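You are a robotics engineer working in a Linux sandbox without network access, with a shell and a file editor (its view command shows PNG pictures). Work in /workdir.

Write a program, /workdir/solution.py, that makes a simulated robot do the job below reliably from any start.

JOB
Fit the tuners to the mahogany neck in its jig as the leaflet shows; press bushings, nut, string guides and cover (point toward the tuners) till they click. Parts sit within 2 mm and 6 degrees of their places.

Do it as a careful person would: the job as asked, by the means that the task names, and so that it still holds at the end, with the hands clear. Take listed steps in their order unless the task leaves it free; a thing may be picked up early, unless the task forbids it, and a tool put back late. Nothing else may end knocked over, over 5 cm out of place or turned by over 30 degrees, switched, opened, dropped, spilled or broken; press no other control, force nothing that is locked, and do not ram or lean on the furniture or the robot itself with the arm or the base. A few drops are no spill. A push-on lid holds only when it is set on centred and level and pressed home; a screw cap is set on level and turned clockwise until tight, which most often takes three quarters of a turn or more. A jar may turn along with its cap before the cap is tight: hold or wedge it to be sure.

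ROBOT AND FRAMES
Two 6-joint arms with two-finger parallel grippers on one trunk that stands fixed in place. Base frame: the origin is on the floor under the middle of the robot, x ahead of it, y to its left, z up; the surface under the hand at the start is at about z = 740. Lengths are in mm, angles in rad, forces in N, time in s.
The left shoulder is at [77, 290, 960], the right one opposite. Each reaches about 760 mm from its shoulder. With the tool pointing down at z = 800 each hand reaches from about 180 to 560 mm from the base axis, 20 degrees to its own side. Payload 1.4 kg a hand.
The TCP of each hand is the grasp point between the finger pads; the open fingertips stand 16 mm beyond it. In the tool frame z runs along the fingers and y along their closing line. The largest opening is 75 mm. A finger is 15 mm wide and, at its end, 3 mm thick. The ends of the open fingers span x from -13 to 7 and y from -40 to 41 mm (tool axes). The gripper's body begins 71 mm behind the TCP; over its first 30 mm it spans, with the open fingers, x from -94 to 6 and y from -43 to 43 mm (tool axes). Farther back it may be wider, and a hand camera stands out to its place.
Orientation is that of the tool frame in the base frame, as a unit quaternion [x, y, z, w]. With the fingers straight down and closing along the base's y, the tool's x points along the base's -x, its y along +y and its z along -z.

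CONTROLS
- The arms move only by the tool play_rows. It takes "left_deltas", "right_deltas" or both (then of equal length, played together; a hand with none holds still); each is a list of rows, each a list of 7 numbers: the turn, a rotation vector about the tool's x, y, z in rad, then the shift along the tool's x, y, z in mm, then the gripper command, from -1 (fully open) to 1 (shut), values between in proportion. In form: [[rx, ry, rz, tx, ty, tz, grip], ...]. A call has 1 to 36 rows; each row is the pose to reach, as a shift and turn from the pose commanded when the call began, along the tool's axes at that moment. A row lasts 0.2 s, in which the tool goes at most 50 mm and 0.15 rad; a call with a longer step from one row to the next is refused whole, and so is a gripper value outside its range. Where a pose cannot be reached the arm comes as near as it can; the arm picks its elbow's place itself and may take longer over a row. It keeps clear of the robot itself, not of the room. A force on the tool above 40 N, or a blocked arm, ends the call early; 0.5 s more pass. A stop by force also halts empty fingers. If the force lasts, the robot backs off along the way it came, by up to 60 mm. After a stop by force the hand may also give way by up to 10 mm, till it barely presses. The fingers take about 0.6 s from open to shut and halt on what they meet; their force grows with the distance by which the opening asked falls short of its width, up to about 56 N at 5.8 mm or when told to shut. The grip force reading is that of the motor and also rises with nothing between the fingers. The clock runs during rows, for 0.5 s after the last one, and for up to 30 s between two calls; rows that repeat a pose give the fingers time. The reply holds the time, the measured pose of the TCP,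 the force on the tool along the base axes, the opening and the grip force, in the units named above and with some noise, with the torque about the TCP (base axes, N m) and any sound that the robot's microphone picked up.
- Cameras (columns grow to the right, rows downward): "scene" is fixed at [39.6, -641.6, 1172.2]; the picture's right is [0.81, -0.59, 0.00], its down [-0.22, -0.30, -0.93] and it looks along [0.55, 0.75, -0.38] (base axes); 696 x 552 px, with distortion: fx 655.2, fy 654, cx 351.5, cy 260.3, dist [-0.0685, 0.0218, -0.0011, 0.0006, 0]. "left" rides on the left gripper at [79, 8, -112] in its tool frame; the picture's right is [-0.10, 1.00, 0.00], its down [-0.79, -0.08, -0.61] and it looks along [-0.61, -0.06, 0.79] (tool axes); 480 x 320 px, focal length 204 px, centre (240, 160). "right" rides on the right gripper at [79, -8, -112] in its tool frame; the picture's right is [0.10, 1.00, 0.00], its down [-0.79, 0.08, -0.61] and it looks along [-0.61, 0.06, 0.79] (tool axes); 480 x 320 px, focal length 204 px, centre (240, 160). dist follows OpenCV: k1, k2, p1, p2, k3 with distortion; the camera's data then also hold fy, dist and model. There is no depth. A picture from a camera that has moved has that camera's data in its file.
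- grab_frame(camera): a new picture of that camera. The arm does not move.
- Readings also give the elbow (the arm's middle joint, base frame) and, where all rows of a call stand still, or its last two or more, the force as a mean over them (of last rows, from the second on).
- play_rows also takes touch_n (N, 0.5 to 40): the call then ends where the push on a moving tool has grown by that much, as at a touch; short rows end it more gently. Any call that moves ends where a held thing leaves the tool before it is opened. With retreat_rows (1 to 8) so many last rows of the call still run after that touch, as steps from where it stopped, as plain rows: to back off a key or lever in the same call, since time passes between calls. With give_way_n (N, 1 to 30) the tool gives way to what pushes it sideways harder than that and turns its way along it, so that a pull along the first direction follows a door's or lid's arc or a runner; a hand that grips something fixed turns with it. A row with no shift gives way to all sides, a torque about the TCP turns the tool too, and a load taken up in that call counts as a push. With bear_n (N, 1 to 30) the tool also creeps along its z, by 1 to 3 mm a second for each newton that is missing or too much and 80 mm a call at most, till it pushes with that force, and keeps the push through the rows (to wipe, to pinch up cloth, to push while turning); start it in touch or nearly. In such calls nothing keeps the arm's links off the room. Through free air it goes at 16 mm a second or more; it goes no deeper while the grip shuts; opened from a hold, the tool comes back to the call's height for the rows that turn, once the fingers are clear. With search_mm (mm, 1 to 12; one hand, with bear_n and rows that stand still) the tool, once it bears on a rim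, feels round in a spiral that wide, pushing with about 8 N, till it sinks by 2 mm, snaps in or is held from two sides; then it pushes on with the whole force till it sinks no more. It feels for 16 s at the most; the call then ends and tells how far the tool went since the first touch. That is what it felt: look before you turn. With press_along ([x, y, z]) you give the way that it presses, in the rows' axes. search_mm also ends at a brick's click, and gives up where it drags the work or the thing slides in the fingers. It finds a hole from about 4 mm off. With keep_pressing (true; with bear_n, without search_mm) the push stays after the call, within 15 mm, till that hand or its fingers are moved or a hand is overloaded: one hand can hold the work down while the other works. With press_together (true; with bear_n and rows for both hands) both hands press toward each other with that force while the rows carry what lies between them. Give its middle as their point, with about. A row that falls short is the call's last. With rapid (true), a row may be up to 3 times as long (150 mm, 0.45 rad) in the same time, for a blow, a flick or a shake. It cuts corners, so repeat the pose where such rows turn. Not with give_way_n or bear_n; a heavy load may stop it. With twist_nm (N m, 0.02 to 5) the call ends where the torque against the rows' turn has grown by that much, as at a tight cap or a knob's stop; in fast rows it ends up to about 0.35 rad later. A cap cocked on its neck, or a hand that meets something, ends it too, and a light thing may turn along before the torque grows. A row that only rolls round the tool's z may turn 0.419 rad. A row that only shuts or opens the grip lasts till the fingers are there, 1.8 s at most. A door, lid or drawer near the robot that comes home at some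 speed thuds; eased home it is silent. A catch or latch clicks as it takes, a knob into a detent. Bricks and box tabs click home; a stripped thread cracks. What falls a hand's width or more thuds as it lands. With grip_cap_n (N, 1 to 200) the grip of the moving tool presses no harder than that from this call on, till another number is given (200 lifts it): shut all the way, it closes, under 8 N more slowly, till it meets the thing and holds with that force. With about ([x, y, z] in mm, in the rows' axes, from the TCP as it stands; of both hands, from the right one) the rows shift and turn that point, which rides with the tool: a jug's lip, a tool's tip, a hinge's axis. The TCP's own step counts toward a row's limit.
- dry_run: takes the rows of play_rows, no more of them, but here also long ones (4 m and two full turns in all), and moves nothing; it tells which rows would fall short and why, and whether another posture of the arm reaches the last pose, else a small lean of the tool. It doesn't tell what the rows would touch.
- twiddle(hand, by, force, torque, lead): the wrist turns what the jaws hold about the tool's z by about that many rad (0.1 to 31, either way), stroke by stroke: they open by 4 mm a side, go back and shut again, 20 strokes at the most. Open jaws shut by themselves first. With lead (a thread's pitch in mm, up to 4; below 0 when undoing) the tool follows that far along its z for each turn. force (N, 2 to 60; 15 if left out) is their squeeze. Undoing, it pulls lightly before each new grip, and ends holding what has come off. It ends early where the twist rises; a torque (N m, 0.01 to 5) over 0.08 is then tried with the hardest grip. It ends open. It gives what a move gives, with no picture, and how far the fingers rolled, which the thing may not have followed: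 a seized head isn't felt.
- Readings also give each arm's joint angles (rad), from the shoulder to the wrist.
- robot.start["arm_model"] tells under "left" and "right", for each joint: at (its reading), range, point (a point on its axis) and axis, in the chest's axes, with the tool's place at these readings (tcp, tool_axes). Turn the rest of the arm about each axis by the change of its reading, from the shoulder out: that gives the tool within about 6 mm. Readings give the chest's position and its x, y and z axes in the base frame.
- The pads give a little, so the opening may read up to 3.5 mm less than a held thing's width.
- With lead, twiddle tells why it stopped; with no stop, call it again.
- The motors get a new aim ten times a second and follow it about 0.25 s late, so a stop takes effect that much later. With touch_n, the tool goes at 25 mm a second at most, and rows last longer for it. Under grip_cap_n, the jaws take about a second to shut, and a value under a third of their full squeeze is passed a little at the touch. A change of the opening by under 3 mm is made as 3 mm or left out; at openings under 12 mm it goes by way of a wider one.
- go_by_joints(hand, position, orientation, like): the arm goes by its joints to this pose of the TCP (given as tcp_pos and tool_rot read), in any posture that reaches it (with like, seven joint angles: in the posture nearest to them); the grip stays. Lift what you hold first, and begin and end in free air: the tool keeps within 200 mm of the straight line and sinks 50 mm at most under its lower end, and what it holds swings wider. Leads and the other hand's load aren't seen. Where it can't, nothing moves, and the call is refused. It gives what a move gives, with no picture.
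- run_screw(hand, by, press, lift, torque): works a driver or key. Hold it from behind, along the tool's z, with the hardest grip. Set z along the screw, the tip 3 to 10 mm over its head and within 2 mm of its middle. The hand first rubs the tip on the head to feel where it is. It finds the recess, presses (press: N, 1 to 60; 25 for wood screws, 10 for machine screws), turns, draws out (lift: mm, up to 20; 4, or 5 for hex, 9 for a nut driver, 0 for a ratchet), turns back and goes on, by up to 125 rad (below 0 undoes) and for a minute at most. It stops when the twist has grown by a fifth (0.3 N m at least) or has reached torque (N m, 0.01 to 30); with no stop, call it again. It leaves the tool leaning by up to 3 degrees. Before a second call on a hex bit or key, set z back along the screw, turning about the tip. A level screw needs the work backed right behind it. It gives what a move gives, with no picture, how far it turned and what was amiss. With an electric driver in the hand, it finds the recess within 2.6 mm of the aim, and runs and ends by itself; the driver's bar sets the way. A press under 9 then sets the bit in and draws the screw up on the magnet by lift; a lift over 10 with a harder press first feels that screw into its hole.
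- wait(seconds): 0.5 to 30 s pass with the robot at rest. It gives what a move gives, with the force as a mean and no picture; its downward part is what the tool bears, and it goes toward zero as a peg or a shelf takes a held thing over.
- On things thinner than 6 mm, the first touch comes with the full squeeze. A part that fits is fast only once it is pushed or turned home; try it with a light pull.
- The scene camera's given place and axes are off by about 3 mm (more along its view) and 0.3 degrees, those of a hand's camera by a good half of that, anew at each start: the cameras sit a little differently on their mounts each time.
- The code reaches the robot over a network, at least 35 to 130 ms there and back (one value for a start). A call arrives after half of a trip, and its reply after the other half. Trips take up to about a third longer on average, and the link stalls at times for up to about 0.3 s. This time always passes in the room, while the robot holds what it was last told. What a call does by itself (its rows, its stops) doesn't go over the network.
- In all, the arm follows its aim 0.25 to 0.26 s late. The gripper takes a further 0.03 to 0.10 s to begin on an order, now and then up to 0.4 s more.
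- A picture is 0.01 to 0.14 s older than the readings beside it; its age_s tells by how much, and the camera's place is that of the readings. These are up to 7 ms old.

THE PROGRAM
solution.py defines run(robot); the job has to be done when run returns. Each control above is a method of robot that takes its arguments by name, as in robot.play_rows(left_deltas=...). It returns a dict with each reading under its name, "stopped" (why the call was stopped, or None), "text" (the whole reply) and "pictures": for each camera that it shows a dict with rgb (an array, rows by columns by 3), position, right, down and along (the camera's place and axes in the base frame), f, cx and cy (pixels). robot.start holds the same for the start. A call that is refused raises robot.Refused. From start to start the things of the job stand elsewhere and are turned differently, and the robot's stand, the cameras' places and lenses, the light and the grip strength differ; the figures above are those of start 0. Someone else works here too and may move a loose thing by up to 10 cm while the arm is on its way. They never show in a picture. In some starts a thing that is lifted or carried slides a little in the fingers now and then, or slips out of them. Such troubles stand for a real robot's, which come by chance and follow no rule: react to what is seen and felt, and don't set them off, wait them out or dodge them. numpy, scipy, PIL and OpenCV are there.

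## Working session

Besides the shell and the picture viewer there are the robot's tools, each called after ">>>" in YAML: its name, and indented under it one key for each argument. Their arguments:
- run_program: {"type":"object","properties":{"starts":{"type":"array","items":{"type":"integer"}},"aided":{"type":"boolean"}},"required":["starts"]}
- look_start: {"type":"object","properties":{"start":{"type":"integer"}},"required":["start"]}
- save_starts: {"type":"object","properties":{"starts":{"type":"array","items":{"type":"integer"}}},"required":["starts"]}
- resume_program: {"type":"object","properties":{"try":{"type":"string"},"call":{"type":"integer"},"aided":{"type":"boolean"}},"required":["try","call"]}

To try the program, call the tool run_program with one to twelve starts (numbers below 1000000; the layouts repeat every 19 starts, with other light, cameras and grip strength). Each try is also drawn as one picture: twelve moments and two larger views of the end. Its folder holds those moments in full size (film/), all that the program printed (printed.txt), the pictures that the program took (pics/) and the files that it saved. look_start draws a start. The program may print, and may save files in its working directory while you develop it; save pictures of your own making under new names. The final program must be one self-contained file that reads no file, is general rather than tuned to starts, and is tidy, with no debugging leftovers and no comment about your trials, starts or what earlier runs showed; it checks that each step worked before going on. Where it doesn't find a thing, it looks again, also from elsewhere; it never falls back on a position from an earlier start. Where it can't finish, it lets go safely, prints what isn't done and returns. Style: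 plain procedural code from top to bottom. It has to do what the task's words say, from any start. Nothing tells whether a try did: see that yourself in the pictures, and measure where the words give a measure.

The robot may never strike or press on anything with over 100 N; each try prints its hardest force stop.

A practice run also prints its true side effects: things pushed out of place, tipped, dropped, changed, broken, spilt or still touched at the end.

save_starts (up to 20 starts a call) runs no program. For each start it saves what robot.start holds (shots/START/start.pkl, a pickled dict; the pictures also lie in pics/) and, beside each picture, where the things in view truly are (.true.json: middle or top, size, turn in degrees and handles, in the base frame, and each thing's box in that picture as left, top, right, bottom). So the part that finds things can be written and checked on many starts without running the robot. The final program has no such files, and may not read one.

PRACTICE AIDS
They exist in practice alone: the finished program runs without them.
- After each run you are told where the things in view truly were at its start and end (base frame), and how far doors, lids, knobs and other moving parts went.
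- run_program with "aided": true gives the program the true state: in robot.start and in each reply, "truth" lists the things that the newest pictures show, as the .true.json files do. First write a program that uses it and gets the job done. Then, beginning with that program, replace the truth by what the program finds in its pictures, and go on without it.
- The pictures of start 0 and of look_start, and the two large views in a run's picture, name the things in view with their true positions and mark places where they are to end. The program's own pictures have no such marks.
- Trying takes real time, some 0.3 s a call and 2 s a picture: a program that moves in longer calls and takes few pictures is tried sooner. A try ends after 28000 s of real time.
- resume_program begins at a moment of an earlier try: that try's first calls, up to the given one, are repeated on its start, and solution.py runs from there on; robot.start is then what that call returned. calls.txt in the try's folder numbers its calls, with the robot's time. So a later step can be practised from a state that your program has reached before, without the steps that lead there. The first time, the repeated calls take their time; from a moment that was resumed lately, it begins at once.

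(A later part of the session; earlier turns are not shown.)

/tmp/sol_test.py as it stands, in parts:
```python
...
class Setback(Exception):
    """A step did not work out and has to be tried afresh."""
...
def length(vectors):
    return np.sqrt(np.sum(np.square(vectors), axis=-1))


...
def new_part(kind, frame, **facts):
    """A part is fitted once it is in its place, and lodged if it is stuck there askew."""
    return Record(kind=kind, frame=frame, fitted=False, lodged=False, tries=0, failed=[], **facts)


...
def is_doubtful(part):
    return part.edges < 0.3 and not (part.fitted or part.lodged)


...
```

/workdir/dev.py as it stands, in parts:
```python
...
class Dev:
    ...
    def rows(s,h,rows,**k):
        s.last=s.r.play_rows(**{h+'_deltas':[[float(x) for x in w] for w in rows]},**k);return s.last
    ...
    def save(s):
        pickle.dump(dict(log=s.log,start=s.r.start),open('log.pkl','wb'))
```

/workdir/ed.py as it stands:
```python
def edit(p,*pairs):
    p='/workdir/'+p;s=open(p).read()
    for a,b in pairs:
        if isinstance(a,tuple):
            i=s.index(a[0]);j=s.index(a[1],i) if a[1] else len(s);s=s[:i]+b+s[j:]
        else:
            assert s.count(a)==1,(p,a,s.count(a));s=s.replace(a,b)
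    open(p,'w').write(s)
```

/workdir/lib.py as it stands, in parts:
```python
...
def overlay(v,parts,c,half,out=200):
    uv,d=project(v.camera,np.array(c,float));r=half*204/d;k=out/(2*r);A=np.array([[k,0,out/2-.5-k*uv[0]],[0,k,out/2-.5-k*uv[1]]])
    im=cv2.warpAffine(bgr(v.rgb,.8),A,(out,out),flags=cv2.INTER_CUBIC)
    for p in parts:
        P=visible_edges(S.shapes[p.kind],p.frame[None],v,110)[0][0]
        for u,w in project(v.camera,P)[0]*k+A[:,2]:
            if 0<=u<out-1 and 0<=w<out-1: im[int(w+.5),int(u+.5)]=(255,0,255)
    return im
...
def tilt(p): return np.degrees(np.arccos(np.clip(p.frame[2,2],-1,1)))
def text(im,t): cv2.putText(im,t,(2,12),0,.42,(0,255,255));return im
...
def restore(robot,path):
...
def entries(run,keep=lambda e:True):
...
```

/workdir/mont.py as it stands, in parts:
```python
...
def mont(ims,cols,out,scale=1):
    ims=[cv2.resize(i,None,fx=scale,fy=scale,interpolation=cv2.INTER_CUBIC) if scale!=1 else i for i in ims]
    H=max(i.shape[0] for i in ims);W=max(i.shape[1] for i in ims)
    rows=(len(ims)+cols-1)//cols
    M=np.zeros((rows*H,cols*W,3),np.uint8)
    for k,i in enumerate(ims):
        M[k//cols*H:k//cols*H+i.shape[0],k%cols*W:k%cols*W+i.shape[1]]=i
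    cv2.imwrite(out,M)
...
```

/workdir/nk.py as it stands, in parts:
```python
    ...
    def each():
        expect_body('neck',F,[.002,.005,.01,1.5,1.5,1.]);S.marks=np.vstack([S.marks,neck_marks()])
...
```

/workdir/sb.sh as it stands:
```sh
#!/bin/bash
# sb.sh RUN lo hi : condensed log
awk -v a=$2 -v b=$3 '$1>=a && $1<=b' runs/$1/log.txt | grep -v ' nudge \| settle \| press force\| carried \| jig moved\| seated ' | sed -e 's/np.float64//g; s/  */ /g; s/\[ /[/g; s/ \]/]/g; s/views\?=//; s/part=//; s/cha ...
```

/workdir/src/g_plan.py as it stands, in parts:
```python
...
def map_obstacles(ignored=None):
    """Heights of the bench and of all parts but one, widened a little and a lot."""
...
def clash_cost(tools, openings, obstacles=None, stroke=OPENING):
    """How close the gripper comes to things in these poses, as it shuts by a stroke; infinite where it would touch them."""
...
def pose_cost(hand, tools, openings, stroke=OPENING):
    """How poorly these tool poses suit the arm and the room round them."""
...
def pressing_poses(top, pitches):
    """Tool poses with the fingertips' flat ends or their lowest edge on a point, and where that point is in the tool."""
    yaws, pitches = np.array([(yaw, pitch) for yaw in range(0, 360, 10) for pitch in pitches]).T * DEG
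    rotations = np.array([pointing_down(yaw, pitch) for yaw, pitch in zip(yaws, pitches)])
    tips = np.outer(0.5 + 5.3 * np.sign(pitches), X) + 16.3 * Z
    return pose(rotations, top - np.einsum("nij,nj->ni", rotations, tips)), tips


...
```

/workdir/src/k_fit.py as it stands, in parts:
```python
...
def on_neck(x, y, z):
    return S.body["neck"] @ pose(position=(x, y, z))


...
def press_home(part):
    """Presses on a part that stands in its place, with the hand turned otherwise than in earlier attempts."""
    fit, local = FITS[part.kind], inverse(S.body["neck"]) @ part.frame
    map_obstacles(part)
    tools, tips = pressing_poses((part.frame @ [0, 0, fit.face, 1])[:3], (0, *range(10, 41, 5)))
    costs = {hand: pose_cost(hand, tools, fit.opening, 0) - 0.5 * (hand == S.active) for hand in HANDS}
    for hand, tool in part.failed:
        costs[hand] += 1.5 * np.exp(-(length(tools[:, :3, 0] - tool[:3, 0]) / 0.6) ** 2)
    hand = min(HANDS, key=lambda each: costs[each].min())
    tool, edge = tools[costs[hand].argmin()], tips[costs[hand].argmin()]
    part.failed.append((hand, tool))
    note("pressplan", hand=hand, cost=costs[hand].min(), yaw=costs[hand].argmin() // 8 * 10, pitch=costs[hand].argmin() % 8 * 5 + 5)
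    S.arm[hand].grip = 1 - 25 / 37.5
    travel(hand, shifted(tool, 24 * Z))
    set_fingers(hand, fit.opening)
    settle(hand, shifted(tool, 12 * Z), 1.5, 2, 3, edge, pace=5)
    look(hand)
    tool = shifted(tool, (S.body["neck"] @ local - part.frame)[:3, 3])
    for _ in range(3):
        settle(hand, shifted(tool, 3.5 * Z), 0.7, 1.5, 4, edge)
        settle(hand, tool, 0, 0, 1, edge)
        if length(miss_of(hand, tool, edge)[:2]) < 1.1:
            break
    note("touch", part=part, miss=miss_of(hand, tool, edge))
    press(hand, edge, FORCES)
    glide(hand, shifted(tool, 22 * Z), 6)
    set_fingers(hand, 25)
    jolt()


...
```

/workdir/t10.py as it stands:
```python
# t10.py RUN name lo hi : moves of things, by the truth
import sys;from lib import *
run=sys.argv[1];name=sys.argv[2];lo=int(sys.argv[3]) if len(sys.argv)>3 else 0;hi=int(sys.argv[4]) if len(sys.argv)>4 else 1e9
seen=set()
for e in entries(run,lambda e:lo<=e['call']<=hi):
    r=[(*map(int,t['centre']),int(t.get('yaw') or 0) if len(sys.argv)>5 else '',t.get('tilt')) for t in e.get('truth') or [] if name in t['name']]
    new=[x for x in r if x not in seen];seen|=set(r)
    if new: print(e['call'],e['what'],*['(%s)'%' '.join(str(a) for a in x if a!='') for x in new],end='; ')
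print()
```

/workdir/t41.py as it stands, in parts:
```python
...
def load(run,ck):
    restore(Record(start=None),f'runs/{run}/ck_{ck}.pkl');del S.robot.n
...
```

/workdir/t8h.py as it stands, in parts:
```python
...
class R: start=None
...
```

```bash
cd /workdir && cat src/g_plan.py
```

```text
# ---------------------------------------------------------------- choosing grips

def gripper_points():
    """Points on the lower part of a finger (y from its inner face), on its upper part, and on the body."""
    def finger(levels, spacing):
        rows = []
        for z in levels:
            low, high, thick = (np.interp(-z, -FINGER_SECTIONS[:, 0], FINGER_SECTIONS[:, k]) for k in (1, 2, 3))
            across = np.linspace(low, high, int((high - low) / spacing) + 2)
            rows += [(x, y, z) for x in across for y in ((0, thick) if x in (low, high) or z == 16 else (thick,))]
        return np.array(rows)

    body = [(x, y, z) for x in (-94, 20) for y in (-43, -21, 0, 21, 43) for z in (-71, -101, -190)]
    body += [(79 + x, y, -112 + z) for x, z in ((15, 13), (-13, 15), (18, -18)) for y in (-24, -8, 8, 24)]
    return finger((16, 13, 10, 6, 2, -2, -6), 4), finger((-11, -18, -25, -33, -42, -51, -60), 14), np.array(body)


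LOWER_FINGER, UPPER_FINGER, BODY_POINTS = gripper_points()
PAD_RIM = np.array([*((x, 0, 16) for x in np.linspace(-5, 6, 7)), *((6, 0, z) for z in (14.5, 13, 11, 9)),
                    *((-5 - 0.75 * up, 0, 16 - up) for up in (1.2, 2.4, 4, 6))])
OPENING = 7.0  # by this much the fingers stand wider than a part as they come and go


def grip_choices(kind, holds, makeshifts):
    """Tool poses in a part's frame. A hold is (its centre, the fingers' closing lines, its width, depths in the pads).

    A makeshift hold only serves to move the part to a better spot.
    """
    tools, widths, costs, rough = [], [], [], []
    for number, (centre, lines, width, depths) in enumerate(holds + makeshifts):
        spots = np.array([(x, 0, 16 - depth) for x in (-2.5, 0.5, 3.3) for depth in depths] + [(x, 0, 16 - depths[0]) for x in (-4.2, 4.8)])
        inside = np.minimum(16 - spots[:, 2], np.minimum(6 - spots[:, 0], 0.8 * (spots[:, 0] + 5) + 0.6 * (16 - spots[:, 2])))
        for line in lines:
            for pitch in np.arange(-180, 180, 6) * DEG:
                rotation = turn(line) @ pointing_down(0, pitch)
                frames = pose(rotation, centre - spots @ rotation.T)
                x, y, z = np.moveaxis(apply(inverse(frames), S.shapes[kind].skin[:, :3]), -1, 0)
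                fouled = (abs(y) > width / 2 + 0.3) & (abs(y) < width / 2 + 11 + 0.2 * (16 - z)) & (z < 17.5) & (x < 7.5) & (x > -6.5 - 0.8 * (16 - z))
                clear = ~fouled.any(1)
                tools += list(frames[clear])
                widths += [width] * clear.sum()
                rough += [number >= len(holds)] * clear.sum()
                costs += list(0.33 * np.maximum(4.2 - inside[clear], 0) ** 2 + 0.02 * abs(spots[clear, 0] - 0.5))
    tools, widths, rough = np.array(tools), np.array(widths), np.array(rough)
    return Record(tools=tools, widths=widths, costs=costs + 3 * rough, rough=rough, righting=righting_costs(kind, tools, widths + OPENING))


def righting_costs(kind, tools, openings):
    """For each grip, the cost of standing the part upright on the table with it."""
    up, slack = S.shapes[kind].rests[0]
    if up[2] < 1:
        return np.inf
    return np.min([table_cost(rested(kind, turn(tools[:, :3, 1] * share * slack * DEG), TABLE * Z) @ tools, openings) + 2.5 * share**2
                   for share in (-1, -0.5, 0, 0.5, 1)], 0)


def part_grips():
    around = np.outer(np.arange(0, 360, 15) * DEG, Z)
    along_x, along_y, along_z = around[6::12], around[::12], np.outer([-90 * DEG, 90 * DEG], X)
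    post = [((0, 0, 27), around, 5.8, (7,))]
    holds = {"far tuner": post, "near tuner": post,
             "bushing": [((0, 0, 6.9), around, 14.1, (1.3, 2.2, 3, 3.8, 5)), ((0, 0, 1.8), around, 9.1, (1.4, 2.0, 2.5))],
             "guide": [((0, 0, 14.1), around, 11.0, (2.2, 3, 3.8, 5, 7)), ((0, 0, 7.4), around, 7.0, (1.4, 2.2, 3.2))],
             "nut": [*(((0, 0, z), along_x, 43.0, (1.2, 1.8, 2.6, 3.6, 5)) for z in (0.8, 2, 4.75, 7.5, 8.7)),
                     *(((0, 0, z), along_y, 4.5, (1.4, 2.2, 3)) for z in (1.2, 8.9)), ((0, 0, 4.75), along_z, 9.5, (1.0, 1.6))],
             "cover": [((0, -0.7, 7.5), along_y, 36.1, (1, 2.2, 3, 3.8)), ((0, 7.3, 7.5), along_x, 20.8, (1, 2.2, 3, 3.8)),
                       ((0, -4.7, 7.5), along_x, 18.0, (1, 2.2, 3)), ((0, 0, 2.2), along_y, 21.3, (1.4, 2.2, 3))]}
    post_end = [((0, 0, 33), around, 5.8, (4,))]
    makeshifts = {"far tuner": post_end, "near tuner": post_end,
                  "cover": [((0.32 * skew, -0.8, 7.5), np.outer([-skew, 180 - skew], Z) * DEG, 37.2, (1.6, 3, 4.5)) for skew in (-15, -8, 8, 15)]}
    return {kind: grip_choices(kind, holds[kind], makeshifts.get(kind, [])) for kind in holds}


def map_obstacles(ignored=None):
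    """Heights of the bench and of all parts but one, widened a little and a lot."""
    map_ground()
    heights = S.ground.copy()
    for part in S.parts:
        if part is not ignored:
            points = apply(part.frame, S.shapes[part.kind].skin[:, :3])
            cells = np.clip((points[:, :2] - MAP_CORNER + 0.5).astype(int), 0, np.subtract(MAP_SIZE, 1))
            np.maximum.at(heights, tuple(cells.T), points[:, 2])
    x, y = np.arange(MAP_SIZE[0]) + MAP_CORNER[0], np.arange(MAP_SIZE[1]) + MAP_CORNER[1]
    leaflet = TABLE + np.outer(np.clip(2.4 * (x - 205), 0, 300), y > -105)
    heights = np.maximum(heights, leaflet).astype(np.float32)
    S.obstacles = [cv2.dilate(heights, cv2.getStructuringElement(cv2.MORPH_ELLIPSE, (size, size))) for size in (3, 7, 13)]


def clash_cost(tools, openings, obstacles=None, stroke=OPENING):
    """How close the gripper comes to things in these poses, as it shuts by a stroke; infinite where it would touch them."""
    def gap(points, heights):
        world = apply(tools.astype(np.float32), points.astype(np.float32))
        return (world[..., 2] - ground_at(world, heights)).min(-1)

    def both(finger):
        points = finger + np.reshape(openings, (-1, 1, 1)) * Y / 2
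        return np.concatenate([points, points * [1, -1, 1]], 1)

    tight, wide, wider = obstacles or S.obstacles
    tips, near = gap(both(np.vstack([LOWER_FINGER, PAD_RIM - stroke * Y / 2])), tight), gap(both(LOWER_FINGER), wide)
    rest = np.minimum(gap(both(UPPER_FINGER), wider), gap(BODY_POINTS, wider) - 3)
    cost = 0.5 * np.maximum(1.8 - tips, 0) ** 2 + np.clip(0.5 - near, 0, 2) + 0.04 * np.maximum(8 - rest, 0) ** 2
    return np.where((tips > 0.3) & (rest > 1.5), cost, np.inf)


def tilt_cost(tools):
    """A penalty for tool poses that lean; infinite where they lean too far."""
    lean, roll = np.arccos(np.clip(-tools[:, 2, 2], -1, 1)), abs(tools[:, 2, 1])
    return np.where((lean < 61 * DEG) & (roll < 0.72), 2.2 * lean**2 + 3 * roll**2, np.inf)


def pose_cost(hand, tools, openings, stroke=OPENING):
    """How poorly these tool poses suit the arm and the room round them."""
    costs, openings = tilt_cost(tools), np.broadcast_to(openings, len(tools))
    chosen = np.nonzero(costs < np.inf)[0]
    down = tools[chosen]
    costs[chosen] += reach_cost(hand, down) + 0.3 * np.minimum(reach_cost(hand, shifted(down, 30 * Z)), 10)
    costs[chosen] += np.maximum(*(body_cost(hand, shifted(down, lift * Z), openings[chosen]) for lift in (-3, 20)))
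    chosen = np.nonzero(costs < np.inf)[0]
    costs[chosen] += clash_cost(tools[chosen], openings[chosen], stroke=stroke)
    for refused in S.arm[hand].refused:
        apart = length((tools[chosen] - refused)[:, :3] / [0.7, 0.7, 0.7, 70])
        costs[chosen] += 6 * np.exp(-np.sum(apart**2, 1))
    return costs


def fitting_cost(hand, tools, openings):
    """How poorly these tool poses suit the fitting of a part, on which the camera should look well down."""
    dip = np.arcsin(-tools[:, 2, :3] @ unit(12 * Z - S.arm[hand].mount[:3, 3]))
    return pose_cost(hand, tools, openings) + (np.maximum(30 - dip / DEG, 0) / 14) ** 2 + (np.maximum(15 - dip / DEG, 0) / 4.5) ** 2


def table_cost(tools, openings):
    """How poorly these tool poses would do over a bare table."""
    costs = tilt_cost(tools)
    chosen = np.nonzero(costs < np.inf)[0]
    costs[chosen] += clash_cost(tools[chosen], openings[chosen], [np.broadcast_to(TABLE, MAP_SIZE)] * 3)
    return costs


def handiest(tools, openings, costs, count):
    """Those of these tool poses that do best over a bare table, no two of them turned alike."""
    costs = costs + table_cost(tools, openings)
    ranked = np.argsort(costs)[:np.sum(costs < np.inf)]
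    first = np.unique(np.round(tools[ranked, :3, :3].reshape(-1, 9) * 12) + 0.0, axis=0, return_index=True)[1]
    return ranked[np.sort(first)[:count]]


def upright_spin(frame):
    """The same pose of a round part, spun so that its y axis is level."""
    level = np.cross(Z, frame[:3, 2])
    level = unit(level) if length(level) > 1e-4 else Y
    return pose(np.c_[np.cross(level, frame[:3, 2]), level, frame[:3, 2]], frame[:3, 3])


def spun(frame, angles):
    return frame @ pose(turn(np.outer(angles, Z)))


def equal_goals(kind, goal):
    """The poses that are as good as the goal, by the part's symmetry."""
    count = S.shapes[kind].spins or 24
    return spun(goal, np.arange(count) * 2 * np.pi / count)


def unspun(tools):
    """The same grips on a round part, spun so that the fingers close along its y axis."""
    return pose(turn(np.outer(np.arctan2(tools[:, 0, 1], tools[:, 1, 1]), Z))) @ tools


def finishing_costs(hand, kind, goal):
    """For each grip, the least cost of bringing the part to the goal with it."""
    grips = S.grips[kind]
    tools = grips.tools if S.shapes[kind].spins else unspun(grips.tools)
    _, first, back = np.unique(np.round(tools.reshape(-1, 16), 2) + 0.0, axis=0, return_index=True, return_inverse=True)
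    costs = np.min([fitting_cost(hand, frame @ tools[first], grips.widths[first] + OPENING) for frame in equal_goals(kind, goal)], 0)
    return np.where(grips.rough, np.inf, costs[back])


def pick_costs(hand, part):
    grips = S.grips[part.kind]
    tools = part.frame @ grips.tools
    costs = pose_cost(hand, tools, grips.widths + OPENING) + grips.costs
    for tried_hand, tried in part.failed:
        costs += (tried_hand == hand) * 4 * np.exp(-(length(tools[:, :3, :3] - tried[:3, :3]).sum(1) / 0.9) ** 2)
    return costs


def free_spots(kind, hands, near, count=5):
    """Level, empty places on the bench that suit both of these hands."""
    def is_even(radius):
        disc = cv2.getStructuringElement(cv2.MORPH_ELLIPSE, (2 * int(radius) + 1,) * 2)
        return ground_at(grid, cv2.dilate(S.obstacles[0], disc) - cv2.erode(S.ground, disc)) < 0.5

    radius = S.shapes[kind].radius - 6 * kind.endswith("tuner")
    grid = np.array([(x, y, 0.0) for x in range(int(TABLE_FRONT + radius) + 25, 170, 4) for y in range(-300, 420, 12)])
    grid[:, 2] = ground_at(grid)
    usable = is_even(radius + 2) & (grid[:, 2] < 755) & (grid[:, 0] + S.origin[0] > 240)
    spots, cramped = grid[usable], sum(~is_even(radius + more)[usable] for more in (6, 10, 14))
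    crowding = np.maximum(ground_at(spots, cv2.dilate(S.obstacles[0], np.ones((91, 91)))) - spots[:, 2] - 10, 0)
    costs = crowding / 20 + 0.6 * cramped + length(spots[:, :2] - near[:2]) / 250 + 0.7 * (spots[:, 2] > TABLE + 1)
    for hand in hands:
        outward = np.arctan2(*(spots + S.origin - [60, 300 * SIDE[hand], 0])[:, 1::-1].T)
        options = [pose(turn(np.outer(outward, Z)) @ pointing_down(0, pitch), spots + 25 * Z) for pitch in (0, 0.3, 0.6)]
        costs = costs + np.min([reach_cost(hand, tools) + body_cost(hand, tools) + 1.2 * k for k, tools in enumerate(options)], 0)
    chosen = []
    while len(chosen) < count and costs.min(initial=np.inf) < np.inf:
        chosen.append(spots[costs.argmin()])
        costs[length((spots - chosen[-1]) / [45, 130, 100]) < 1] = np.inf
    return chosen


def rested(kind, rotations, spot):
    """Poses of a part with these orientations that just touch level ground at a spot."""
    model = S.shapes[kind]
    positions = spot - rotations @ np.array(model.weight, float)
    positions[:, 2] = spot[2] - (rotations[:, 2] @ model.hull.T).min(1)
    return pose(rotations, positions)


def releases(kind, rest, slack, tools, openings, grip_costs):
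    """Ways to let a part go within so many degrees of a resting attitude, as (tool poses, which grips, costs)."""
    which = np.arange(len(tools))
    if not S.shapes[kind].spins:
        tools, which = np.vstack([unspun(tools), pose(turn(np.pi * Z)) @ unspun(tools)]), np.tile(which, 2)
    shares = np.repeat(np.linspace(-1, 1, 9), len(tools))
    tools, which = np.tile(tools, (9, 1, 1)), np.tile(which, 9)
    rotations = turn(tools[:, :3, 1] @ rest.T * shares[:, None] * slack * DEG) @ rest
    placed, costs = rested(kind, rotations, TABLE * Z) @ tools, grip_costs[which] + 2.5 * shares**2
    chosen = handiest(placed, openings[which], costs, 40)
    return placed[chosen], which[chosen], costs[chosen]


def onward_costs(kind, rest, places, finishing):
    """For a part at rest in each of these places, the least cost of taking it to its goal, or of standing it up first."""
    grips, costs = S.grips[kind], np.full(len(places), 22 + 3 * np.arccos(rest[2, 2]))
    tools, openings = rested(kind, rest[None], TABLE * Z) @ grips.tools, grips.widths + OPENING
    for hand in HANDS:
        extra = np.minimum(finishing[hand], 8 + grips.righting) + grips.costs
        for k in handiest(tools, openings, extra, 40):
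            costs = np.minimum(costs, extra[k] + pose_cost(hand, places @ tools[k], openings[k]))
    return costs


def staging(hand, kind, tools, openings, grip_costs, goal, finishing):
    """The best way to set a part down for a fresh grip, as (which of these grips, the tool's pose, the cost)."""
    best = (None, None, np.inf)
    finisher = min(HANDS, key=lambda each: finishing[each].min())
    spots = np.reshape(free_spots(kind, {hand, finisher}, goal[:3, 3]), (-1, 1, 3))
    places = pose(turn(np.outer(np.arange(24) * 15 * DEG, Z)), spots - TABLE * Z).reshape(-1, 4, 4)
    for up, slack in S.shapes[kind].rests if len(places) else []:
        rest = with_up(np.array(up, float))
        options = releases(kind, rest, slack, tools, openings, grip_costs)
        later = onward_costs(kind, rest, places, finishing) if len(options[0]) else None
        for placed, which, cost in zip(*options):
            costs = cost + later + pose_cost(hand, places @ placed, openings[which])
            if costs.min() < best[2]:
                best = (which, places[costs.argmin()] @ placed, costs.min())
    return best


def plan_move(part, goal, detour):
    """Chooses the hand and the grip that bring a part to its goal, or else, at the cost of a detour, a step nearer to it."""
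    grips, plans = S.grips[part.kind], []
    costs = {hand: pick_costs(hand, part) for hand in HANDS}
    finishing = {hand: finishing_costs(hand, part.kind, goal) for hand in HANDS}
    for hand in HANDS:
        total = costs[hand] + finishing[hand]
        plans.append((total.min(), hand, total.argmin(), True))
    for hand in HANDS if min(plans)[0] > detour + 2 else []:
        chosen = np.nonzero(costs[hand] < min(costs[hand].min() + 8, min(plans)[0] - detour))[0]
        if len(chosen):
            which, _, cost = staging(hand, part.kind, grips.tools[chosen], grips.widths[chosen] + OPENING, costs[hand][chosen], goal, finishing)
            if cost < np.inf:
                plans.append((cost + detour, hand, chosen[which], False))
    cost, hand, index, direct = min(plans)
    return Record(hand=hand, grip=grips.tools[index], width=grips.widths[index], direct=direct, cost=cost)


def pressing_poses(top, pitches):
    """Tool poses with the fingertips' flat ends or their lowest edge on a point, and where that point is in the tool."""
    yaws, pitches = np.array([(yaw, pitch) for yaw in range(0, 360, 10) for pitch in pitches]).T * DEG
    rotations = np.array([pointing_down(yaw, pitch) for yaw, pitch in zip(yaws, pitches)])
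    tips = np.outer(0.5 + 5.3 * np.sign(pitches), X) + 16.3 * Z
    return pose(rotations, top - np.einsum("nij,nj->ni", rotations, tips)), tips


def plan_drag(part):
    """Chooses how to drag a part to where the fingers have more room, as (cost, hand, tool, its touching point, way)."""
    def awkwardness(way):
        there = new_part(part.kind, shifted(part.frame, way))
        x, y, _ = hub + way + S.origin
        remoteness = max(215 - x, np.hypot(x - 60, abs(y) - 300) - 600, 0)
        return min(40, *(pick_costs(hand, there).min() for hand in HANDS)) + remoteness / 4

    model, plans = S.shapes[part.kind], [(np.inf, None, None, None, None)]
    skin, hub = apply(part.frame, model.skin[:, :3]), apply(part.frame, np.array([model.weight], float))[0]
    tools, tips = pressing_poses(skin[np.argmax(skin[:, 2] - 0.3 * length(skin[:, :2] - hub[:2]))], (-25, -15, 0, 15, 25, 35, 48, 58))
    heading = np.arange(0, 360, 30) * DEG + turn_of(S.body["strip"])[2]
    for way in (turn(np.outer(heading, Z))[:, None, :, 0] * np.array([8, 15, 25, 40, 70])[:, None]).reshape(-1, 3):
        course = np.outer([0.15, 0.3, 0.5, 0.75, 1], way)
        if resting_lift(model, shifted(part.frame, course)).max() < 2 and hub[0] + way[0] > TABLE_FRONT + 20 and -330 < hub[1] + way[1] < 540:
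            later = (awkwardness(0.7 * way) + awkwardness(way)) / 2 + length(way) / 15
            for hand in HANDS:
                costs = later + 2 * np.mean([pose_cost(hand, shifted(tools, share * way), 0, 0) for share in (0, 0.5, 1)], 0)
                plans.append((costs.min(), hand, tools[costs.argmin()], tips[costs.argmin()], way))
    return min(plans, key=lambda plan: plan[0])
```

```bash
cd /workdir && cat t8h.py; cat > t62.py <<'E'
from t8h import *
restore(R(),'runs/071_start38/ck_1018.pkl'); del S.robot.n
for p in S.parts: print(p.kind,p.frame[:3,3].round(1),round(tilt(p)),p.fitted,p.lodged,is_doubtful(p))
es=[e for e in entries('071_start38',lambda e:e['call'] in(1107,) and e['what']=='measure')]
part=new_part('bushing',es[0]['part'].frame,edges=1.); S.parts.append(part)
map_obstacles(part)
tools,tips=pressing_poses((part.frame@[0,0,9,1])[:3],(0,*range(10,41,5)))
for h in HANDS: print(h,pose_cost(h,tools,9,0).min())
print(clash_cost(tools,9.,stroke=0).min())
print((part.frame@[0,0,9,1])[:3], on_neck(21,40,0)[:3,3])
E
python t62.py
```

```text
from lib import *
class R: start=None
def load(run):
    ck=sorted(glob.glob(f'runs/{run}/ck_*.pkl'),key=lambda p:int(p.split('_')[-1][:-4]))[0];restore(R(),ck);del S.robot.n
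cover [-157.8  277.7  748.7] 38 False False False
nut [-93.4 428.4 742.9] 58 False False False
bushing [-93.6 369.2 740.2] 0 False False False
bushing [-104.  263.  744.] 63 False False False
guide [-86.7 144.3 741.5] 73 False False True
guide [-167.8  350.6  744.6] 80 False False True
far tuner [ 21.1 -38.3 759.6] 1 True False False
far tuner [ 21.1   1.7 759.6] 1 True False False
far tuner [ 21.2  41.7 759.8] 1 True False False
near tuner [-20.9 -38.3 759.4] 1 True False False
near tuner [-20.9   1.7 759.7] 0 True False False
near tuner [-20.8  41.7 759.7] 0 True False False
bushing [ 21.4 -38.4 778.2] 0 True False False
bushing [-20.4 -38.6 778.2] 0 True False False
bushing [ 21.5   1.2 778.3] 0 True False False
bushing [-20.5   1.2 778.3] 0 True False False
left inf
right inf
2.0
[ 22.02  41.5  789.65] [ 21.46  41.24 770.29]
```

```bash
cd /workdir && sed -n 1270,1292p runs/071_start38/log.txt | cut -c1-330; ls runs/071_start38 runs/071_start38/film | head -40; sed -n 1245,1275p runs/071_start38/calls.txt | cut -c1-200
```

```text
1210 settle miss=[ 0.3 -0.1 -3.4] across=0 q3=0.25 swing=-1.27
1212 nudge ask=0,8,0,5,0,-1 got=0,-35,73,-34,-4,-5 surplus=[ 0.8  0.2 -0.1 -0.3 -0.4 -3.5]
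1212 settle miss=[ 1.8 -0.8 -2.2] across=0 q3=0.32 swing=-0.93
1212 touch part=<bushing [ 21.4  42.2 780.7] t6 c0.00 e1.00> miss=[ 1.8 -0.8 -2.2]
1215 press force=5.00 read=[-2.1  0.9  4.7] moved=[ 0.3  0.5 -0.1 -1.5  0.9 -3.4]
1218 press force=13.99 read=[-0.3  0.   5. ] moved=[ 0.6  0.9 -0.4 -3.2  2.  -3.7]
1221 press force=19.98 read=[0.3 0.3 4.2] moved=[ 0.6  0.9 -0.3 -3.2  2.  -3.8]
1224 press force=24.97 read=[-0.2 -1.1  5. ] moved=[ 0.6  0.9 -0.4 -3.5  1.8 -3.6]
1227 press force=28.93 read=[-0.8 -1.4  3.6] moved=[ 0.7  0.8 -0.5 -3.1  2.3 -3.8]
1230   >> play_rows left hand out of reach, approached as far as the arm can: row 1 (row 1: the arm can't take that pose from this posture; short by 1.0 mm and 0.07 rad)
1249   >> play_rows stopped in row 3 (left hand): the arm was blocked; the commanded pose is now the measured one
1250 setback trouble=the left hand was stopped
1251   >> dry_run left hand would fall short: row 2, 3, 4, 5, 6 (row 2: joint 3 at its end (1 is at the shoulder); short by 7.0 mm and 0.052 rad; another posture of the arm reaches the last pose)
1252   >> dry_run left hand would fall short: row 2, 3, 4, 5, 6 (row 2: joint 3 at its end (1 is at the shoulder); short by 80.0 mm and 0.052 rad; another posture of the arm reaches the last pose)
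1253   >> play_rows stopped in row 24 (left hand): the arm was blocked; the commanded pose is now the measured one
1254 setback trouble=the left arm was stopped on its way
1270   >> play_rows stopped in row 5 (left hand): the arm was blocked (hand on something outside); the commanded pose is now the measured one
1271 setback trouble=the left hand was stopped
1287   >> play_rows stopped in row 5 (left hand): the arm was blocked (hand on something outside); the commanded pose is now the measured one
1288 setback trouble=the left hand was stopped
1304   >> play_rows stopped in row 5 (left hand): the arm was blocked (hand on something outside); the commanded pose is now the measured one
1305 setback trouble=the left hand was stopped
1321   >> play_rows stopped in row 5 (left hand): the arm was blocked (hand on something outside); the commanded pose is now the measured one
runs/071_start38:
calls.txt
ck_1018.pkl
ck_143.pkl
ck_252.pkl
ck_364.pkl
ck_453.pkl
ck_500.pkl
ck_562.pkl
ck_571.pkl
ck_681.pkl
ck_771.pkl
ck_83.pkl
ck_848.pkl
ck_916.pkl
film
film.png
log.txt
notes.pkl
notes.pkls
pics
printed.txt
solution.py

runs/071_start38/film:
00_0s.png
01_52s.png
02_113s.png
03_188s.png
04_293s.png
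05_458s.png
06_629s.png
07_908s.png
08_1063s.png
09_1308s.png
10_1529s.png
11_1875s.png
1245 1527.6 s play_rows
1246 1529.1 s wait
1247 1532.1 s play_rows
1248 1533.7 s wait
1249 1535.3 s play_rows
1250 1536.9 s wait
1251 1537.0 s dry_run
1252 1537.1 s dry_run
1253 1543.0 s play_rows
1254 1544.5 s wait
1255 1545.9 s play_rows
1256 1547.5 s wait
1257 1547.5 s dry_run
1258 1549.1 s play_rows
1259 1550.7 s wait
1260 1556.3 s play_rows
1261 1557.8 s wait
1262 1559.0 s play_rows
1263 1560.6 s wait
1264 1561.5 s play_rows
1265 1563.1 s wait
1266 1563.1 s grab_frame
1267 1563.2 s dry_run
1268 1567.4 s play_rows
1269 1569.0 s wait
1270 1571.0 s play_rows
1271 1572.6 s wait
1272 1574.0 s play_rows
1273 1575.5 s wait
1274 1575.6 s dry_run
1275 1577.0 s play_rows
```

```bash
cd /workdir && python - <<'E'
from PIL import Image
a=[Image.open(f'runs/071_start38/film/{n}') for n in ('10_1529s.png','11_1875s.png')]
w=sum(i.width for i in a); im=Image.new('RGB',(w,a[0].height)); x=0
for i in a: im.paste(i,(x,0)); x+=i.width
im.save('v/a.png'); print(im.size)
E
```

```text
(1280, 400)
```

View /workdir/v/a.png

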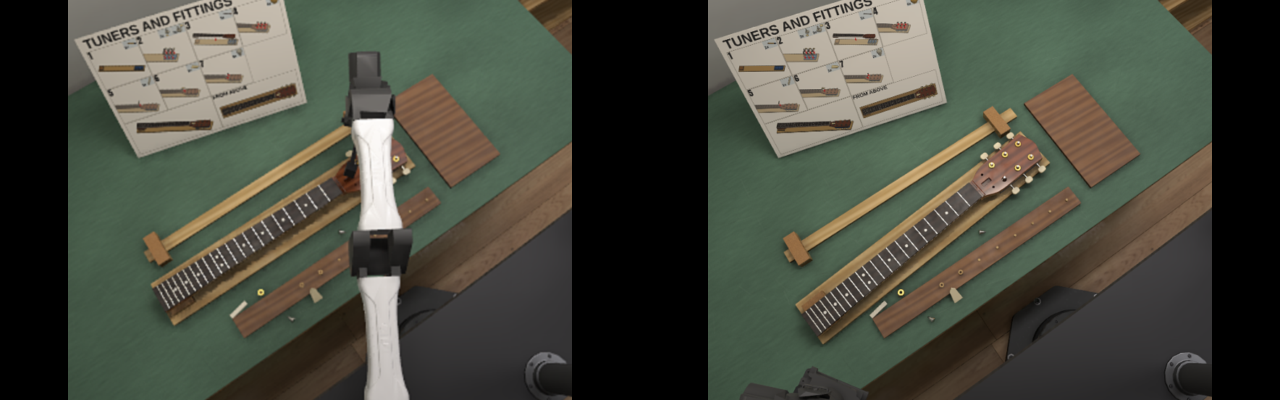

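```bash
cd /workdir && python - <<'E'
from ed import edit
edit('src/g_plan.py',
('''def map_obstacles(ignored=None):
    """Heights of the bench and of all parts but one, widened a little and a lot."""''','''def map_obstacles(*ignored):
    """Heights of the bench and of all parts but these, widened a little and a lot."""'''),
('''        if part is not ignored:''','''        if part not in ignored:'''))
edit('src/k_fit.py',
('''    map_obstacles(part)
    tools, tips = pressing_poses''','''    map_obstacles(*(each for each in S.parts if length(each.frame[:2, 3] - part.frame[:2, 3]) < 5))
    tools, tips = pressing_poses'''),
('''    tool, edge = tools[costs[hand].argmin()], tips[costs[hand].argmin()]
''','''    if costs[hand].min() == np.inf:
        raise Setback(f"no hand can press on the {part.kind}")
    tool, edge = tools[costs[hand].argmin()], tips[costs[hand].argmin()]
'''))
E
grep -n "setback\|checkpoint" runs/071_start25/log.txt | cut -c1-110 | tail -n 26 | head -16; grep -h "pressplan" runs/07[01]_*/log.txt | awk '{print $4}' | sed 's/cost=//' | sort -n | tail -n 12 | tr '\n' ' '
```

```text
763:712 checkpoint name=a tuner
770:721 checkpoint name=the tuners
804:820 checkpoint name=the neck
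883:912 checkpoint name=bushing 1
1038:1094 setback trouble=the bushing has slid in the fingers
1213:1257 checkpoint name=bushing 2
1331:1345 checkpoint name=bushing 3
1337:1363 setback trouble=the bushing isn't where it was
1416:1459 setback trouble=the bushing has slid in the fingers
1537:1576 checkpoint name=bushing 4
1715:1762 setback trouble=the bushing doesn't sit in its place
1855:1948 checkpoint name=bushing 5
1857:2045 setback trouble=no loose bushing is in sight
1861:2162 setback trouble=no loose bushing is in sight
1865:2281 setback trouble=no loose bushing is in sight
1869:2402 setback trouble=no loose bushing is in sight
2.48 2.57 2.66 2.76 2.85 2.89 3.20 3.40 3.74 3.89 4.70 5.61 
```

```bash
cd /workdir && ./sb.sh 071_start25 912 2170 135 | grep -v " tap \| sink "; python t10.py 071_start25 bushing 0 2200
```

```text
912 checkpoint name=bushing 1
922 inspect m200/12,m163/0 <bushing [-160.1 66.1 744.1] t63 c0.84 e0.39> found=<bushing [-159.7 65.5 744.1] t63 c0.85 e0.46>
922 plan move=None
926 drag cost=0.94 hand=left way=[-8. 0. 0.] <bushing [-159.7 65.5 744.1] t63 c0.85 e0.46>
951 inspect m62/21,m213/24 <bushing [-164.7 65.5 744.1] t63 c0.85 e0.46> found=<bushing [-158.7 66. 743.4] t66 c0.79 e0.41>
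951 plan move=None
953 drag cost=0.99 hand=left way=[-8. 0. 0.] <bushing [-158.7 66. 743.4] t66 c0.79 e0.41>
980 inspect m88/1,m168/4 <bushing [-163.7 66. 743.4] t66 c0.79 e0.41> found=<bushing [-160. 65.6 744.1] t63 c0.64 e0.47>
980 plan move=None
982 drag cost=0.94 hand=left way=[-8. 0. 0.] <bushing [-160. 65.6 744.1] t63 c0.64 e0.47>
1010 inspect m96/28,m201/21 <bushing [-165. 65.6 744.1] t63 c0.64 e0.47> found=<bushing [-159.6 65.7 743.8] t63 c0.79 e0.40>
1010 plan move=None
1012 drag cost=0.94 hand=left way=[-8. 0. 0.] <bushing [-159.6 65.7 743.8] t63 c0.79 e0.40>
1038 inspect m82/0,m204/20 <bushing [-164.6 65.7 743.8] t63 c0.79 e0.40> found=<bushing [-161.3 67.6 743.8] t63 c0.86 e0.43>
1038 plan move=None
1040 drag cost=1.02 hand=left way=[-13. -7.5 0.] <bushing [-161.3 67.6 743.8] t63 c0.86 e0.43>
1064 inspect m88/0,m208/21 <bushing [-171.7 61.6 743.8] t63 c0.86 e0.43> found=<bushing [-172. 51.2 749.] t180 c0.92 e0.42>
1066 plan left width=9.10 direct=False cost=30.04
1073 before m132/2 <bushing [-171.3 51.2 749.] t180 c0.82 e0.36> ch=[0. -0. 0. 0.7 0. 0.]
1087 shut miss=[0.6 -0.2 0.3 1.4 -1.2 1.6] width=7.90
1094 held m91/0 <bushing [-178.7 18.1 761.1] t107 c-0.05 e0.63> ch=[7.8 0. 0. -0. 0.1 1.] slid=True other=((0.42), (0.63))
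1094 setback the bushing has slid in the fingers
1101 held m122/0 <bushing [-173.9 9.3 763.1] t176 c0.42 e0.41> ch=[0. -0.2 0. 0.7 0.2 -0.1]
1105 aside off=[0.7 0.1 0.4 0.2 -0. 1.5] <bushing [-176.5 12.1 749.5] t175 c0.00 e0.00>
1127 measure m316/97,m175/106 <bushing [-21.5 -40.7 779.] t4 c-0.71 e0.19> off=[-0.2 4.1 0.3 -0.6 -2.4 0.7]
1137 inspect m144/8,m126/0 <bushing [-176.3 12.1 751.1] t175 c0.00 e1.00> found=<bushing [-179.7 14.2 749.1] t180 c0.90 e0.47>
1139 plan right width=9.10 direct=False cost=13.71
1144 before m115/0 <bushing [-179.6 15. 749.1] t180 c0.84 e0.41> ch=[-0.1 -0.1 0.1 0.1 0.7 0.]
1151 shut miss=[0.3 -0.5 -0.2 -0.2 0.8 -0.3] width=8.30
1159 held m60/0 <bushing [-161.7 -247.4 760.7] t99 c0.89 e0.42> ch=[-0.1 -0. -0. 0.2 -0.7 0.1]
1163 aside off=[1.1 0.2 -0.2 0.3 2. 3.3] <bushing [-163.5 -245.7 748.2] t99 c0.00 e0.00>
1176 inspect m168/15,m228/13 <bushing [-163.1 -243.7 751.5] t98 c0.00 e1.00> found=<bushing [-163.5 -247.9 744.1] t63 c0.90 e0.43>
1178 plan right width=14.10 direct=True cost=2.30
1184 before m55/0 <bushing [-163.2 -248.1 744.1] t63 c0.65 e0.50> ch=[-0.1 -0. -0.1 0.3 -0.2 0.]
1198 shut miss=[0.3 -0.5 0.2 -0.6 0.5 0.5] width=13.70
1206 held m177/21 <bushing [-22.9 -40. 803.6] t0 c0.14 e0.66> ch=[0. 0. -0. -1.2 0.7 -0.3]
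1233 measure m324/107,m176/111 <bushing [-22. -38.4 780.9] t7 c0.54 e0.39> off=[1.6 7. 1.1 -1.3 0.1 2.7]
1233 pressplan hand=right cost=2.45 yaw=140 pitch=5
1246 touch <bushing [-22. -38.4 780.9] t7 c0.00 e1.00> miss=[-0.9 -0.5 0.7]
1254 >> play_rows heard: snap
1257 checkpoint name=bushing 2
1267 inspect m162/10,m166/0 <bushing [-140.1 114.6 749.2] t0 c0.74 e0.44> found=<bushing [-140.6 114.7 749.9] t5 c0.83 e0.38>
1269 plan right width=14.10 direct=True cost=2.29
1274 before m182/12 <bushing [-140.8 113.9 749.9] t5 c0.82 e0.42> ch=[-0.1 0.1 0. -0.2 -0.8 -0.]
1278 shut miss=[-0.7 0. 0. -1.4 -0.1 -1.1] width=13.30
1285 held m191/107 <bushing [21.9 1.3 802.7] t0 c0.43 e0.52> ch=[0. -0.1 0. -0.4 -0.2 -0.8]
1313 measure m142/58,m45/8 <bushing [21.5 1.9 780.7] t5 c0.58 e0.39> off=[2.4 4.2 0.5 -0.4 0.8 2.5]
1313 pressplan hand=right cost=2.37 yaw=40 pitch=35
1334 touch <bushing [21.5 1.9 780.7] t5 c0.00 e1.00> miss=[-0. 0.2 -1.5]
1342 >> play_rows heard: snap
1345 checkpoint name=bushing 3
1355 inspect m171/8,m157/1 <bushing [-130.6 147.5 752.2] t14 c0.40 e0.49> found=<bushing [-128.7 142.7 760.7] t150 c0.70 e0.24>
1360 plan left width=14.10 direct=False cost=9.22
1363 before m135/1 <bushing [-128.6 141.7 760.7] t150 c0.40 e0.10> ch=[0.1 0.1 0.1 0.1 -0.9 0.]
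1363 setback the bushing isn't where it was
1384 measure m232/86,m319/94 <bushing [-19.4 3.2 776.4] t7 c-0.68 e0.20> off=[6.3 -3.7 0. 0.9 1.7 -1.8]
1396 inspect m173/22,m141/0 <bushing [-130.4 193.3 750.8] t5 c0.64 e0.52> found=<bushing [-129.6 196.3 761.4] t150 c0.60 e0.30>
1398 plan left width=14.10 direct=False cost=9.17
1403 before m98/34 <bushing [-129.7 195.9 761.4] t150 c0.59 e0.40> ch=[-0. -0. 0. -0.1 -0.4 -0.]
1410 shut miss=[0.8 -0.7 -0.4 0.2 0.8 1.8] width=13.70
1418 held m85/0 <bushing [-169.2 27. 758.7] t90 c0.05 e0.35> ch=[0. -0. 0. 0.6 0.7 -1.7]
1421 aside off=[0.5 1. -0.4 -0.7 0.1 -1.1] <bushing [-172.8 28.2 747.1] t90 c0.00 e0.00>
1433 inspect m93/1,m209/1 <bushing [-173.5 28.3 746.] t90 c0.00 e1.00> found=<bushing [-182.1 22. 743.8] t63 c0.92 e0.42>
1435 plan left width=14.10 direct=True cost=3.34
1441 before m101/0 <bushing [-182.7 21.8 743.8] t63 c0.69 e0.49> ch=[-0.1 0.1 0. -0.6 -0.2 0.]
1451 shut miss=[-0.3 -0.5 -0. -1.1 0.2 1.] width=13.30
1459 held m275/89 <bushing [-20.1 3.5 801.2] t6 c-0.01 e0.71> ch=[3. -5.3 -0.1 -1.7 -0.9 -1.1] slid=True other=((0.15), (0.71))
1459 setback the bushing has slid in the fingers
1466 held m118/0 <bushing [-178.6 26.5 750.6] t6 c0.63 e0.69> ch=[0. -0. -0. 0.1 -0. -0.]
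1470 aside off=[0.1 -0.3 0.3 1.1 -1.2 2.2] <bushing [-177.5 23.7 740.4] t5 c0.00 e0.00>
1493 measure m224/79,m304/94 <bushing [-19. 2.8 777.8] t8 c-0.72 e0.20> off=[-5.8 -5.8 -1.2 1.5 1.1 -0.4]
1503 inspect m261/11,m170/2 <bushing [-176.4 22.6 742.6] t5 c0.00 e1.00> found=<bushing [-178. 22.6 740.5] t0 c0.93 e0.48>
1505 plan right width=14.10 direct=True cost=1.45
1509 before m97/0 <bushing [-177.9 21.7 740.5] t0 c0.84 e0.56> ch=[0. -0. -0. 0.1 -0.8 -0.]
1513 shut miss=[-0.3 -0.1 -0.3 0.7 -0.6 -0.5] width=14.00
1521 held m274/73 <bushing [-21.7 1.6 805.2] t1 c0.74 e0.61> ch=[-0.1 -0.1 -0. -0.6 0.3 0.]
1552 measure m238/96,m300/103 <bushing [-21.5 1.7 781.] t6 c0.56 e0.39> off=[1.9 5.8 -0.4 -1.2 0.1 2.7]
1552 pressplan hand=right cost=3.74 yaw=150 pitch=5
1565 touch <bushing [-21.5 1.7 781.] t6 c0.00 e1.00> miss=[-0.1 0. -1.9]
1573 >> play_rows heard: snap
1576 checkpoint name=bushing 4
1588 inspect m175/26,m132/32 <bushing [-100.7 263.7 743.] t0 c0.70 e0.39> found=<bushing [-101.3 263.3 741.8] t17 c0.84 e0.39>
1590 plan left width=14.10 direct=True cost=3.86
1594 before m230/69 <bushing [-101.6 263.1 741.8] t17 c0.65 e0.32> ch=[0. -0.1 -0. -0.3 -0.2 -0.]
1598 shut miss=[0.3 0.2 0. 0.5 -1. 0.6] width=13.70
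1605 held m85/51 <bushing [20.3 42.6 801.8] t0 c-0.44 e0.20> ch=[-0. 0. 0. -0.3 0.2 -0.6]
1645 measure m57/28,m49/42 <bushing [22.8 43.5 778.] t3 c-0.61 e0.16> off=[1.5 -2.8 0.1 0.7 2.3 -0.2]
1670 measure m53/17,m50/42,m134/19,m279/71 <bushing [22.1 42.2 778.9] t3 c-0.65 e0.15> off=[-2.7 0.2 -0.9 -0.1 0.9 0.7]
1670 pressplan hand=left cost=2.89 yaw=310 pitch=35
1693 touch <bushing [22. 40.9 779.2] t1 c0.00 e1.00> miss=[-1.4 0.1 -2.9]
1706 pressplan hand=left cost=3.89 yaw=310 pitch=35
1717 touch <bushing [22. 40.9 779.2] t1 c0.00 e1.00> miss=[0. -0. -0.6]
1740 measure m46/23,m117/24 <bushing [23.8 42.9 777.8] t4 c-0.64 e0.17> off=[1.5 -4.1 -0.5 1.6 1.9 -0.4]
1762 measure m52/23,m119/24,m249/71,m112/108 <bushing [23.4 43.3 778.1] t2 c-0.65 e0.16> off=[1.8 -0.8 -0.8 1.2 2.3 -0.1]
1762 setback the bushing doesn't sit in its place
1784 measure m27/14,m114/15 <bushing [23.8 40.1 777.8] t4 c-0.72 e0.19> off=[-2.6 2.6 -0.2 1.7 -1.3 -0.4]
1809 inspect m54/25,m49/41,m121/14,m283/67 <bushing [22. 40.9 779.2] t1 c0.00 e1.00> found=
1830 recount m377/109,m124/78,m81/59,m221/105 found=<guide [-92. 168.6 741.5] t73 c0.73 e0.30>,<guide [66.8 -22.7 740.4] t21 c0.44 e0.1
1841 inspect m176/25,m126/0 <bushing [-128.7 142.7 760.7] t150 c0.70 e0.24> found=<bushing [-130. 145.2 762.1] t180 c0.61 e0.23>
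1843 plan left width=14.10 direct=False cost=12.85
1849 before m162/21 <bushing [-130. 145.8 762.1] t180 c0.64 e0.55> ch=[0.2 0. -0. -0. 0.6 -0.]
1863 shut miss=[-0.6 -0.2 -0.5 0.5 -0.6 2.8] width=13.30
1870 held m68/0 <bushing [-174.8 186.3 760.7] t99 c0.01 e0.29> ch=[-0.1 0. -0.1 0.2 -0.1 0.4]
1874 aside off=[0.1 -1. 0.3 0.4 -1.2 0.6] <bushing [-175.5 185.7 748.2] t99 c0.00 e0.00>
1886 inspect m139/0,m196/9 <bushing [-175. 184.5 748.8] t99 c0.00 e1.00> found=<bushing [-177.8 172.1 744.] t63 c0.80 e0.39>
1888 plan left width=14.10 direct=True cost=3.32
1892 before m86/16 <bushing [-178. 171.8 744.] t63 c0.82 e0.33> ch=[0.1 0. -0.3 -0.2 -0.3 -0.]
1900 shut miss=[-0.3 -0. 0.3 -1.2 -0.1 1.6] width=13.70
1907 held m78/45 <bushing [20.6 42.5 801.6] t0 c-0.10 e0.36> ch=[0. -0.1 0. -0.5 0.2 -1.3]
1928 measure m44/12,m52/43 <bushing [21.6 41.6 780.6] t5 c0.60 e0.36> off=[2.5 4.6 1.3 -0.6 0.3 2.3]
1928 pressplan hand=left cost=2.35 yaw=330 pitch=35
1939 touch <bushing [21.6 41.6 780.6] t5 c0.00 e1.00> miss=[-0.7 0.5 -1.2]
1945 >> play_rows heard: snap
1948 checkpoint name=bushing 5
2045 recount m43/5,m0/0,m0/0,m0/0,m123/121,m167/116,m304/188,m352/164,m293/109,m86/54,m171/131,m176/176,m163/92,m326/63,m201/68,m90/16,
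2045 setback no loose bushing is in sight
2066 measure m125/19,m89/49 <bushing [-18.5 40.1 778.1] t5 c-0.63 e0.16> off=[5.1 -1.3 0.7 1. -1.2 -0.3]
2162 recount m56/33,m83/54,m72/72,m114/114,m164/127,m151/62,m223/54,m291/59,m180/47,m149/37,m254/136,m304/239,m323/104,m269/0,m182/63,m
2162 setback no loose bushing is in sight
84 survey (362 175 753 0) (362 127 753 0) (392 245 746 18) (330 45 746 63) (352 96 753 0) (380 42 753 0); 845 shut (380 41 754 0); 852 held (512 -56 808 1); 857 tap (513 -56 798 1); 858 sink (513 -56 797 1); 871 measure (513 -56 784 0); 912 checkpoint (513 -56 783 0); 980 inspect (329 45 746 63); 1038 inspect (329 46 746 63); 1064 inspect (320 33 744 180); 1087 shut (322 32 745 180); 1094 held (314 -4 759 99); 1101 held (318 -9 758 168); 1105 aside (315 -5 746 167); 1118 jig (313 -4 744 180); 1151 shut (313 -4 745 178); 1159 held (329 -260 759 99); 1163 aside (328 -257 751 97); 1176 inspect (328 -261 746 63); 1198 shut (328 -262 748 65); 1206 held (469 -58 809 7); 1211 tap (470 -59 801 6); 1212 sink (471 -58 801 6); 1217 tap (471 -56 801 6) (514 -56 783 0); 1218 sink (471 -56 795 5); 1233 measure (471 -56 784 0) (514 -57 783 0); 1246 touch (471 -56 784 1); 1257 checkpoint (472 -56 783 0); 1278 shut (351 95 754 2); 1285 held (513 -17 807 3); 1288 tap (513 -18 801 3); 1293 tap (515 -17 801 3); 1298 tap (513 -16 798 2); 1299 sink (513 -16 795 3); 1313 measure (472 -57 783 0) (514 -17 784 0); 1345 checkpoint (514 -17 783 0); 1410 shut (362 175 754 1); 1418 held (318 3 758 60) (392 245 746 17); 1421 aside (313 7 746 60); 1433 inspect (313 7 746 63); 1451 shut (310 8 747 63); 1459 held (471 -15 805 3); 1466 held (314 9 753 12); 1470 aside (315 5 745 11); 1483 jig (315 5 744 0); 1513 shut (314 4 745 0); 1521 held (470 -16 809 1); 1526 tap (471 -15 800 1); 1536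 tap (472 -17 798 1); 1537 sink (472 -16 794 1); 1552 measure (471 -17 784 0); 1576 checkpoint (472 -17 783 0); 1598 shut (393 242 749 30); 1605 held (512 23 810 29); 1607 tap (514 22 802 29); 1611 tap (515 22 802 30); 1612 sink (517 21 802 30); 1617 tap (513 24 803 29); 1622 tap (512 22 802 29); 1628 tap (517 23 803 29); 1629 sink (517 23 801 29); 1645 measure (535 33 759 10); 1693 touch (535 33 759 9); 1706 pressplan (535 33 759 7); 1740 measure (535 33 759 3); 1863 shut (363 128 754 3); 1870 held (315 160 758 81); 1874 aside (315 160 747 81); 1886 inspect (314 158 746 63); 1900 shut (313 157 747 64); 1907 held (511 25 806 8); 1912 tap (514 23 797 8); 1913 sink (514 23 793 8); 1928 measure (514 23 784 0) (535 33 759 2); 1948 checkpoint (514 23 783 0) (535 33 758 0); 
```

```bash
cd /workdir && cat > t63.py <<'E'
import sys;from lib import *
kind=sys.argv[1];rows=[];ims=[]
for d in sorted(sum([glob.glob(f'runs/{r}*') for r in sys.argv[2:]],[])):
    run=d.split('/')[1]
    try: org=pickle.load(open(sorted(glob.glob(d+'/ck_*.pkl'))[0],'rb'))['origin']
    except Exception: continue
    for e in entries(run,lambda e:e['what']=='held' and kind in e['part'].kind):
        p=e['part'];m=mid(p)+org
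        c=[t for t in e['truth'] or [] if kind in t['name']]
        if not c: continue
        t=min(c,key=lambda t:length(np.array(t['centre'])-m))
        if length(np.array(t['centre'])-m)>25: continue
        err=abs(tilt(p)-(t.get('tilt') or 0))
        rows.append((run,e['call'],round(tilt(p)),t.get('tilt'),round(float(p.colour),2),round(float(p.edges),2),err,e['slid']))
        if (err>9 or p.edges<0.3) and tilt(p)<20: ims.append(text(overlay(e['view'],[p],mid(p),14,170),'%s %d t%s e%.2f'%(run[1:3]+run[9:],e['call'],t.get('tilt'),p.edges)))
up=[r for r in rows if r[2]<20]
print(len(rows),len(up))
for lo,hi in((0,.2),(.2,.27),(.27,.35),(.35,.45),(.45,1.1)):
    k=[r[6] for r in up if lo<=r[5]<hi]
    print(lo,hi,len(k),np.round(sorted(k)[-8:]),np.median(k) if k else '')
mont(ims[:40],8,'v/a.png')
E
python t63.py bushing 064 066 067 068 069 070 071 2>&1 | tail -n 8
```

```text
190 161
0 0.2 2 [19. 24.] 21.35542022432589
0.2 0.27 2 [14. 29.] 21.04861723937619
0.27 0.35 8 [ 0.  1.  4.  5.  7. 15. 16. 41.] 5.67790962234875
0.35 0.45 41 [ 3.  4.  5.  5.  6.  8.  9. 40.] 0.8581107857522225
0.45 1.1 108 [ 6.  6.  7.  8.  8.  9. 10. 22.] 0.7213970740717135
```

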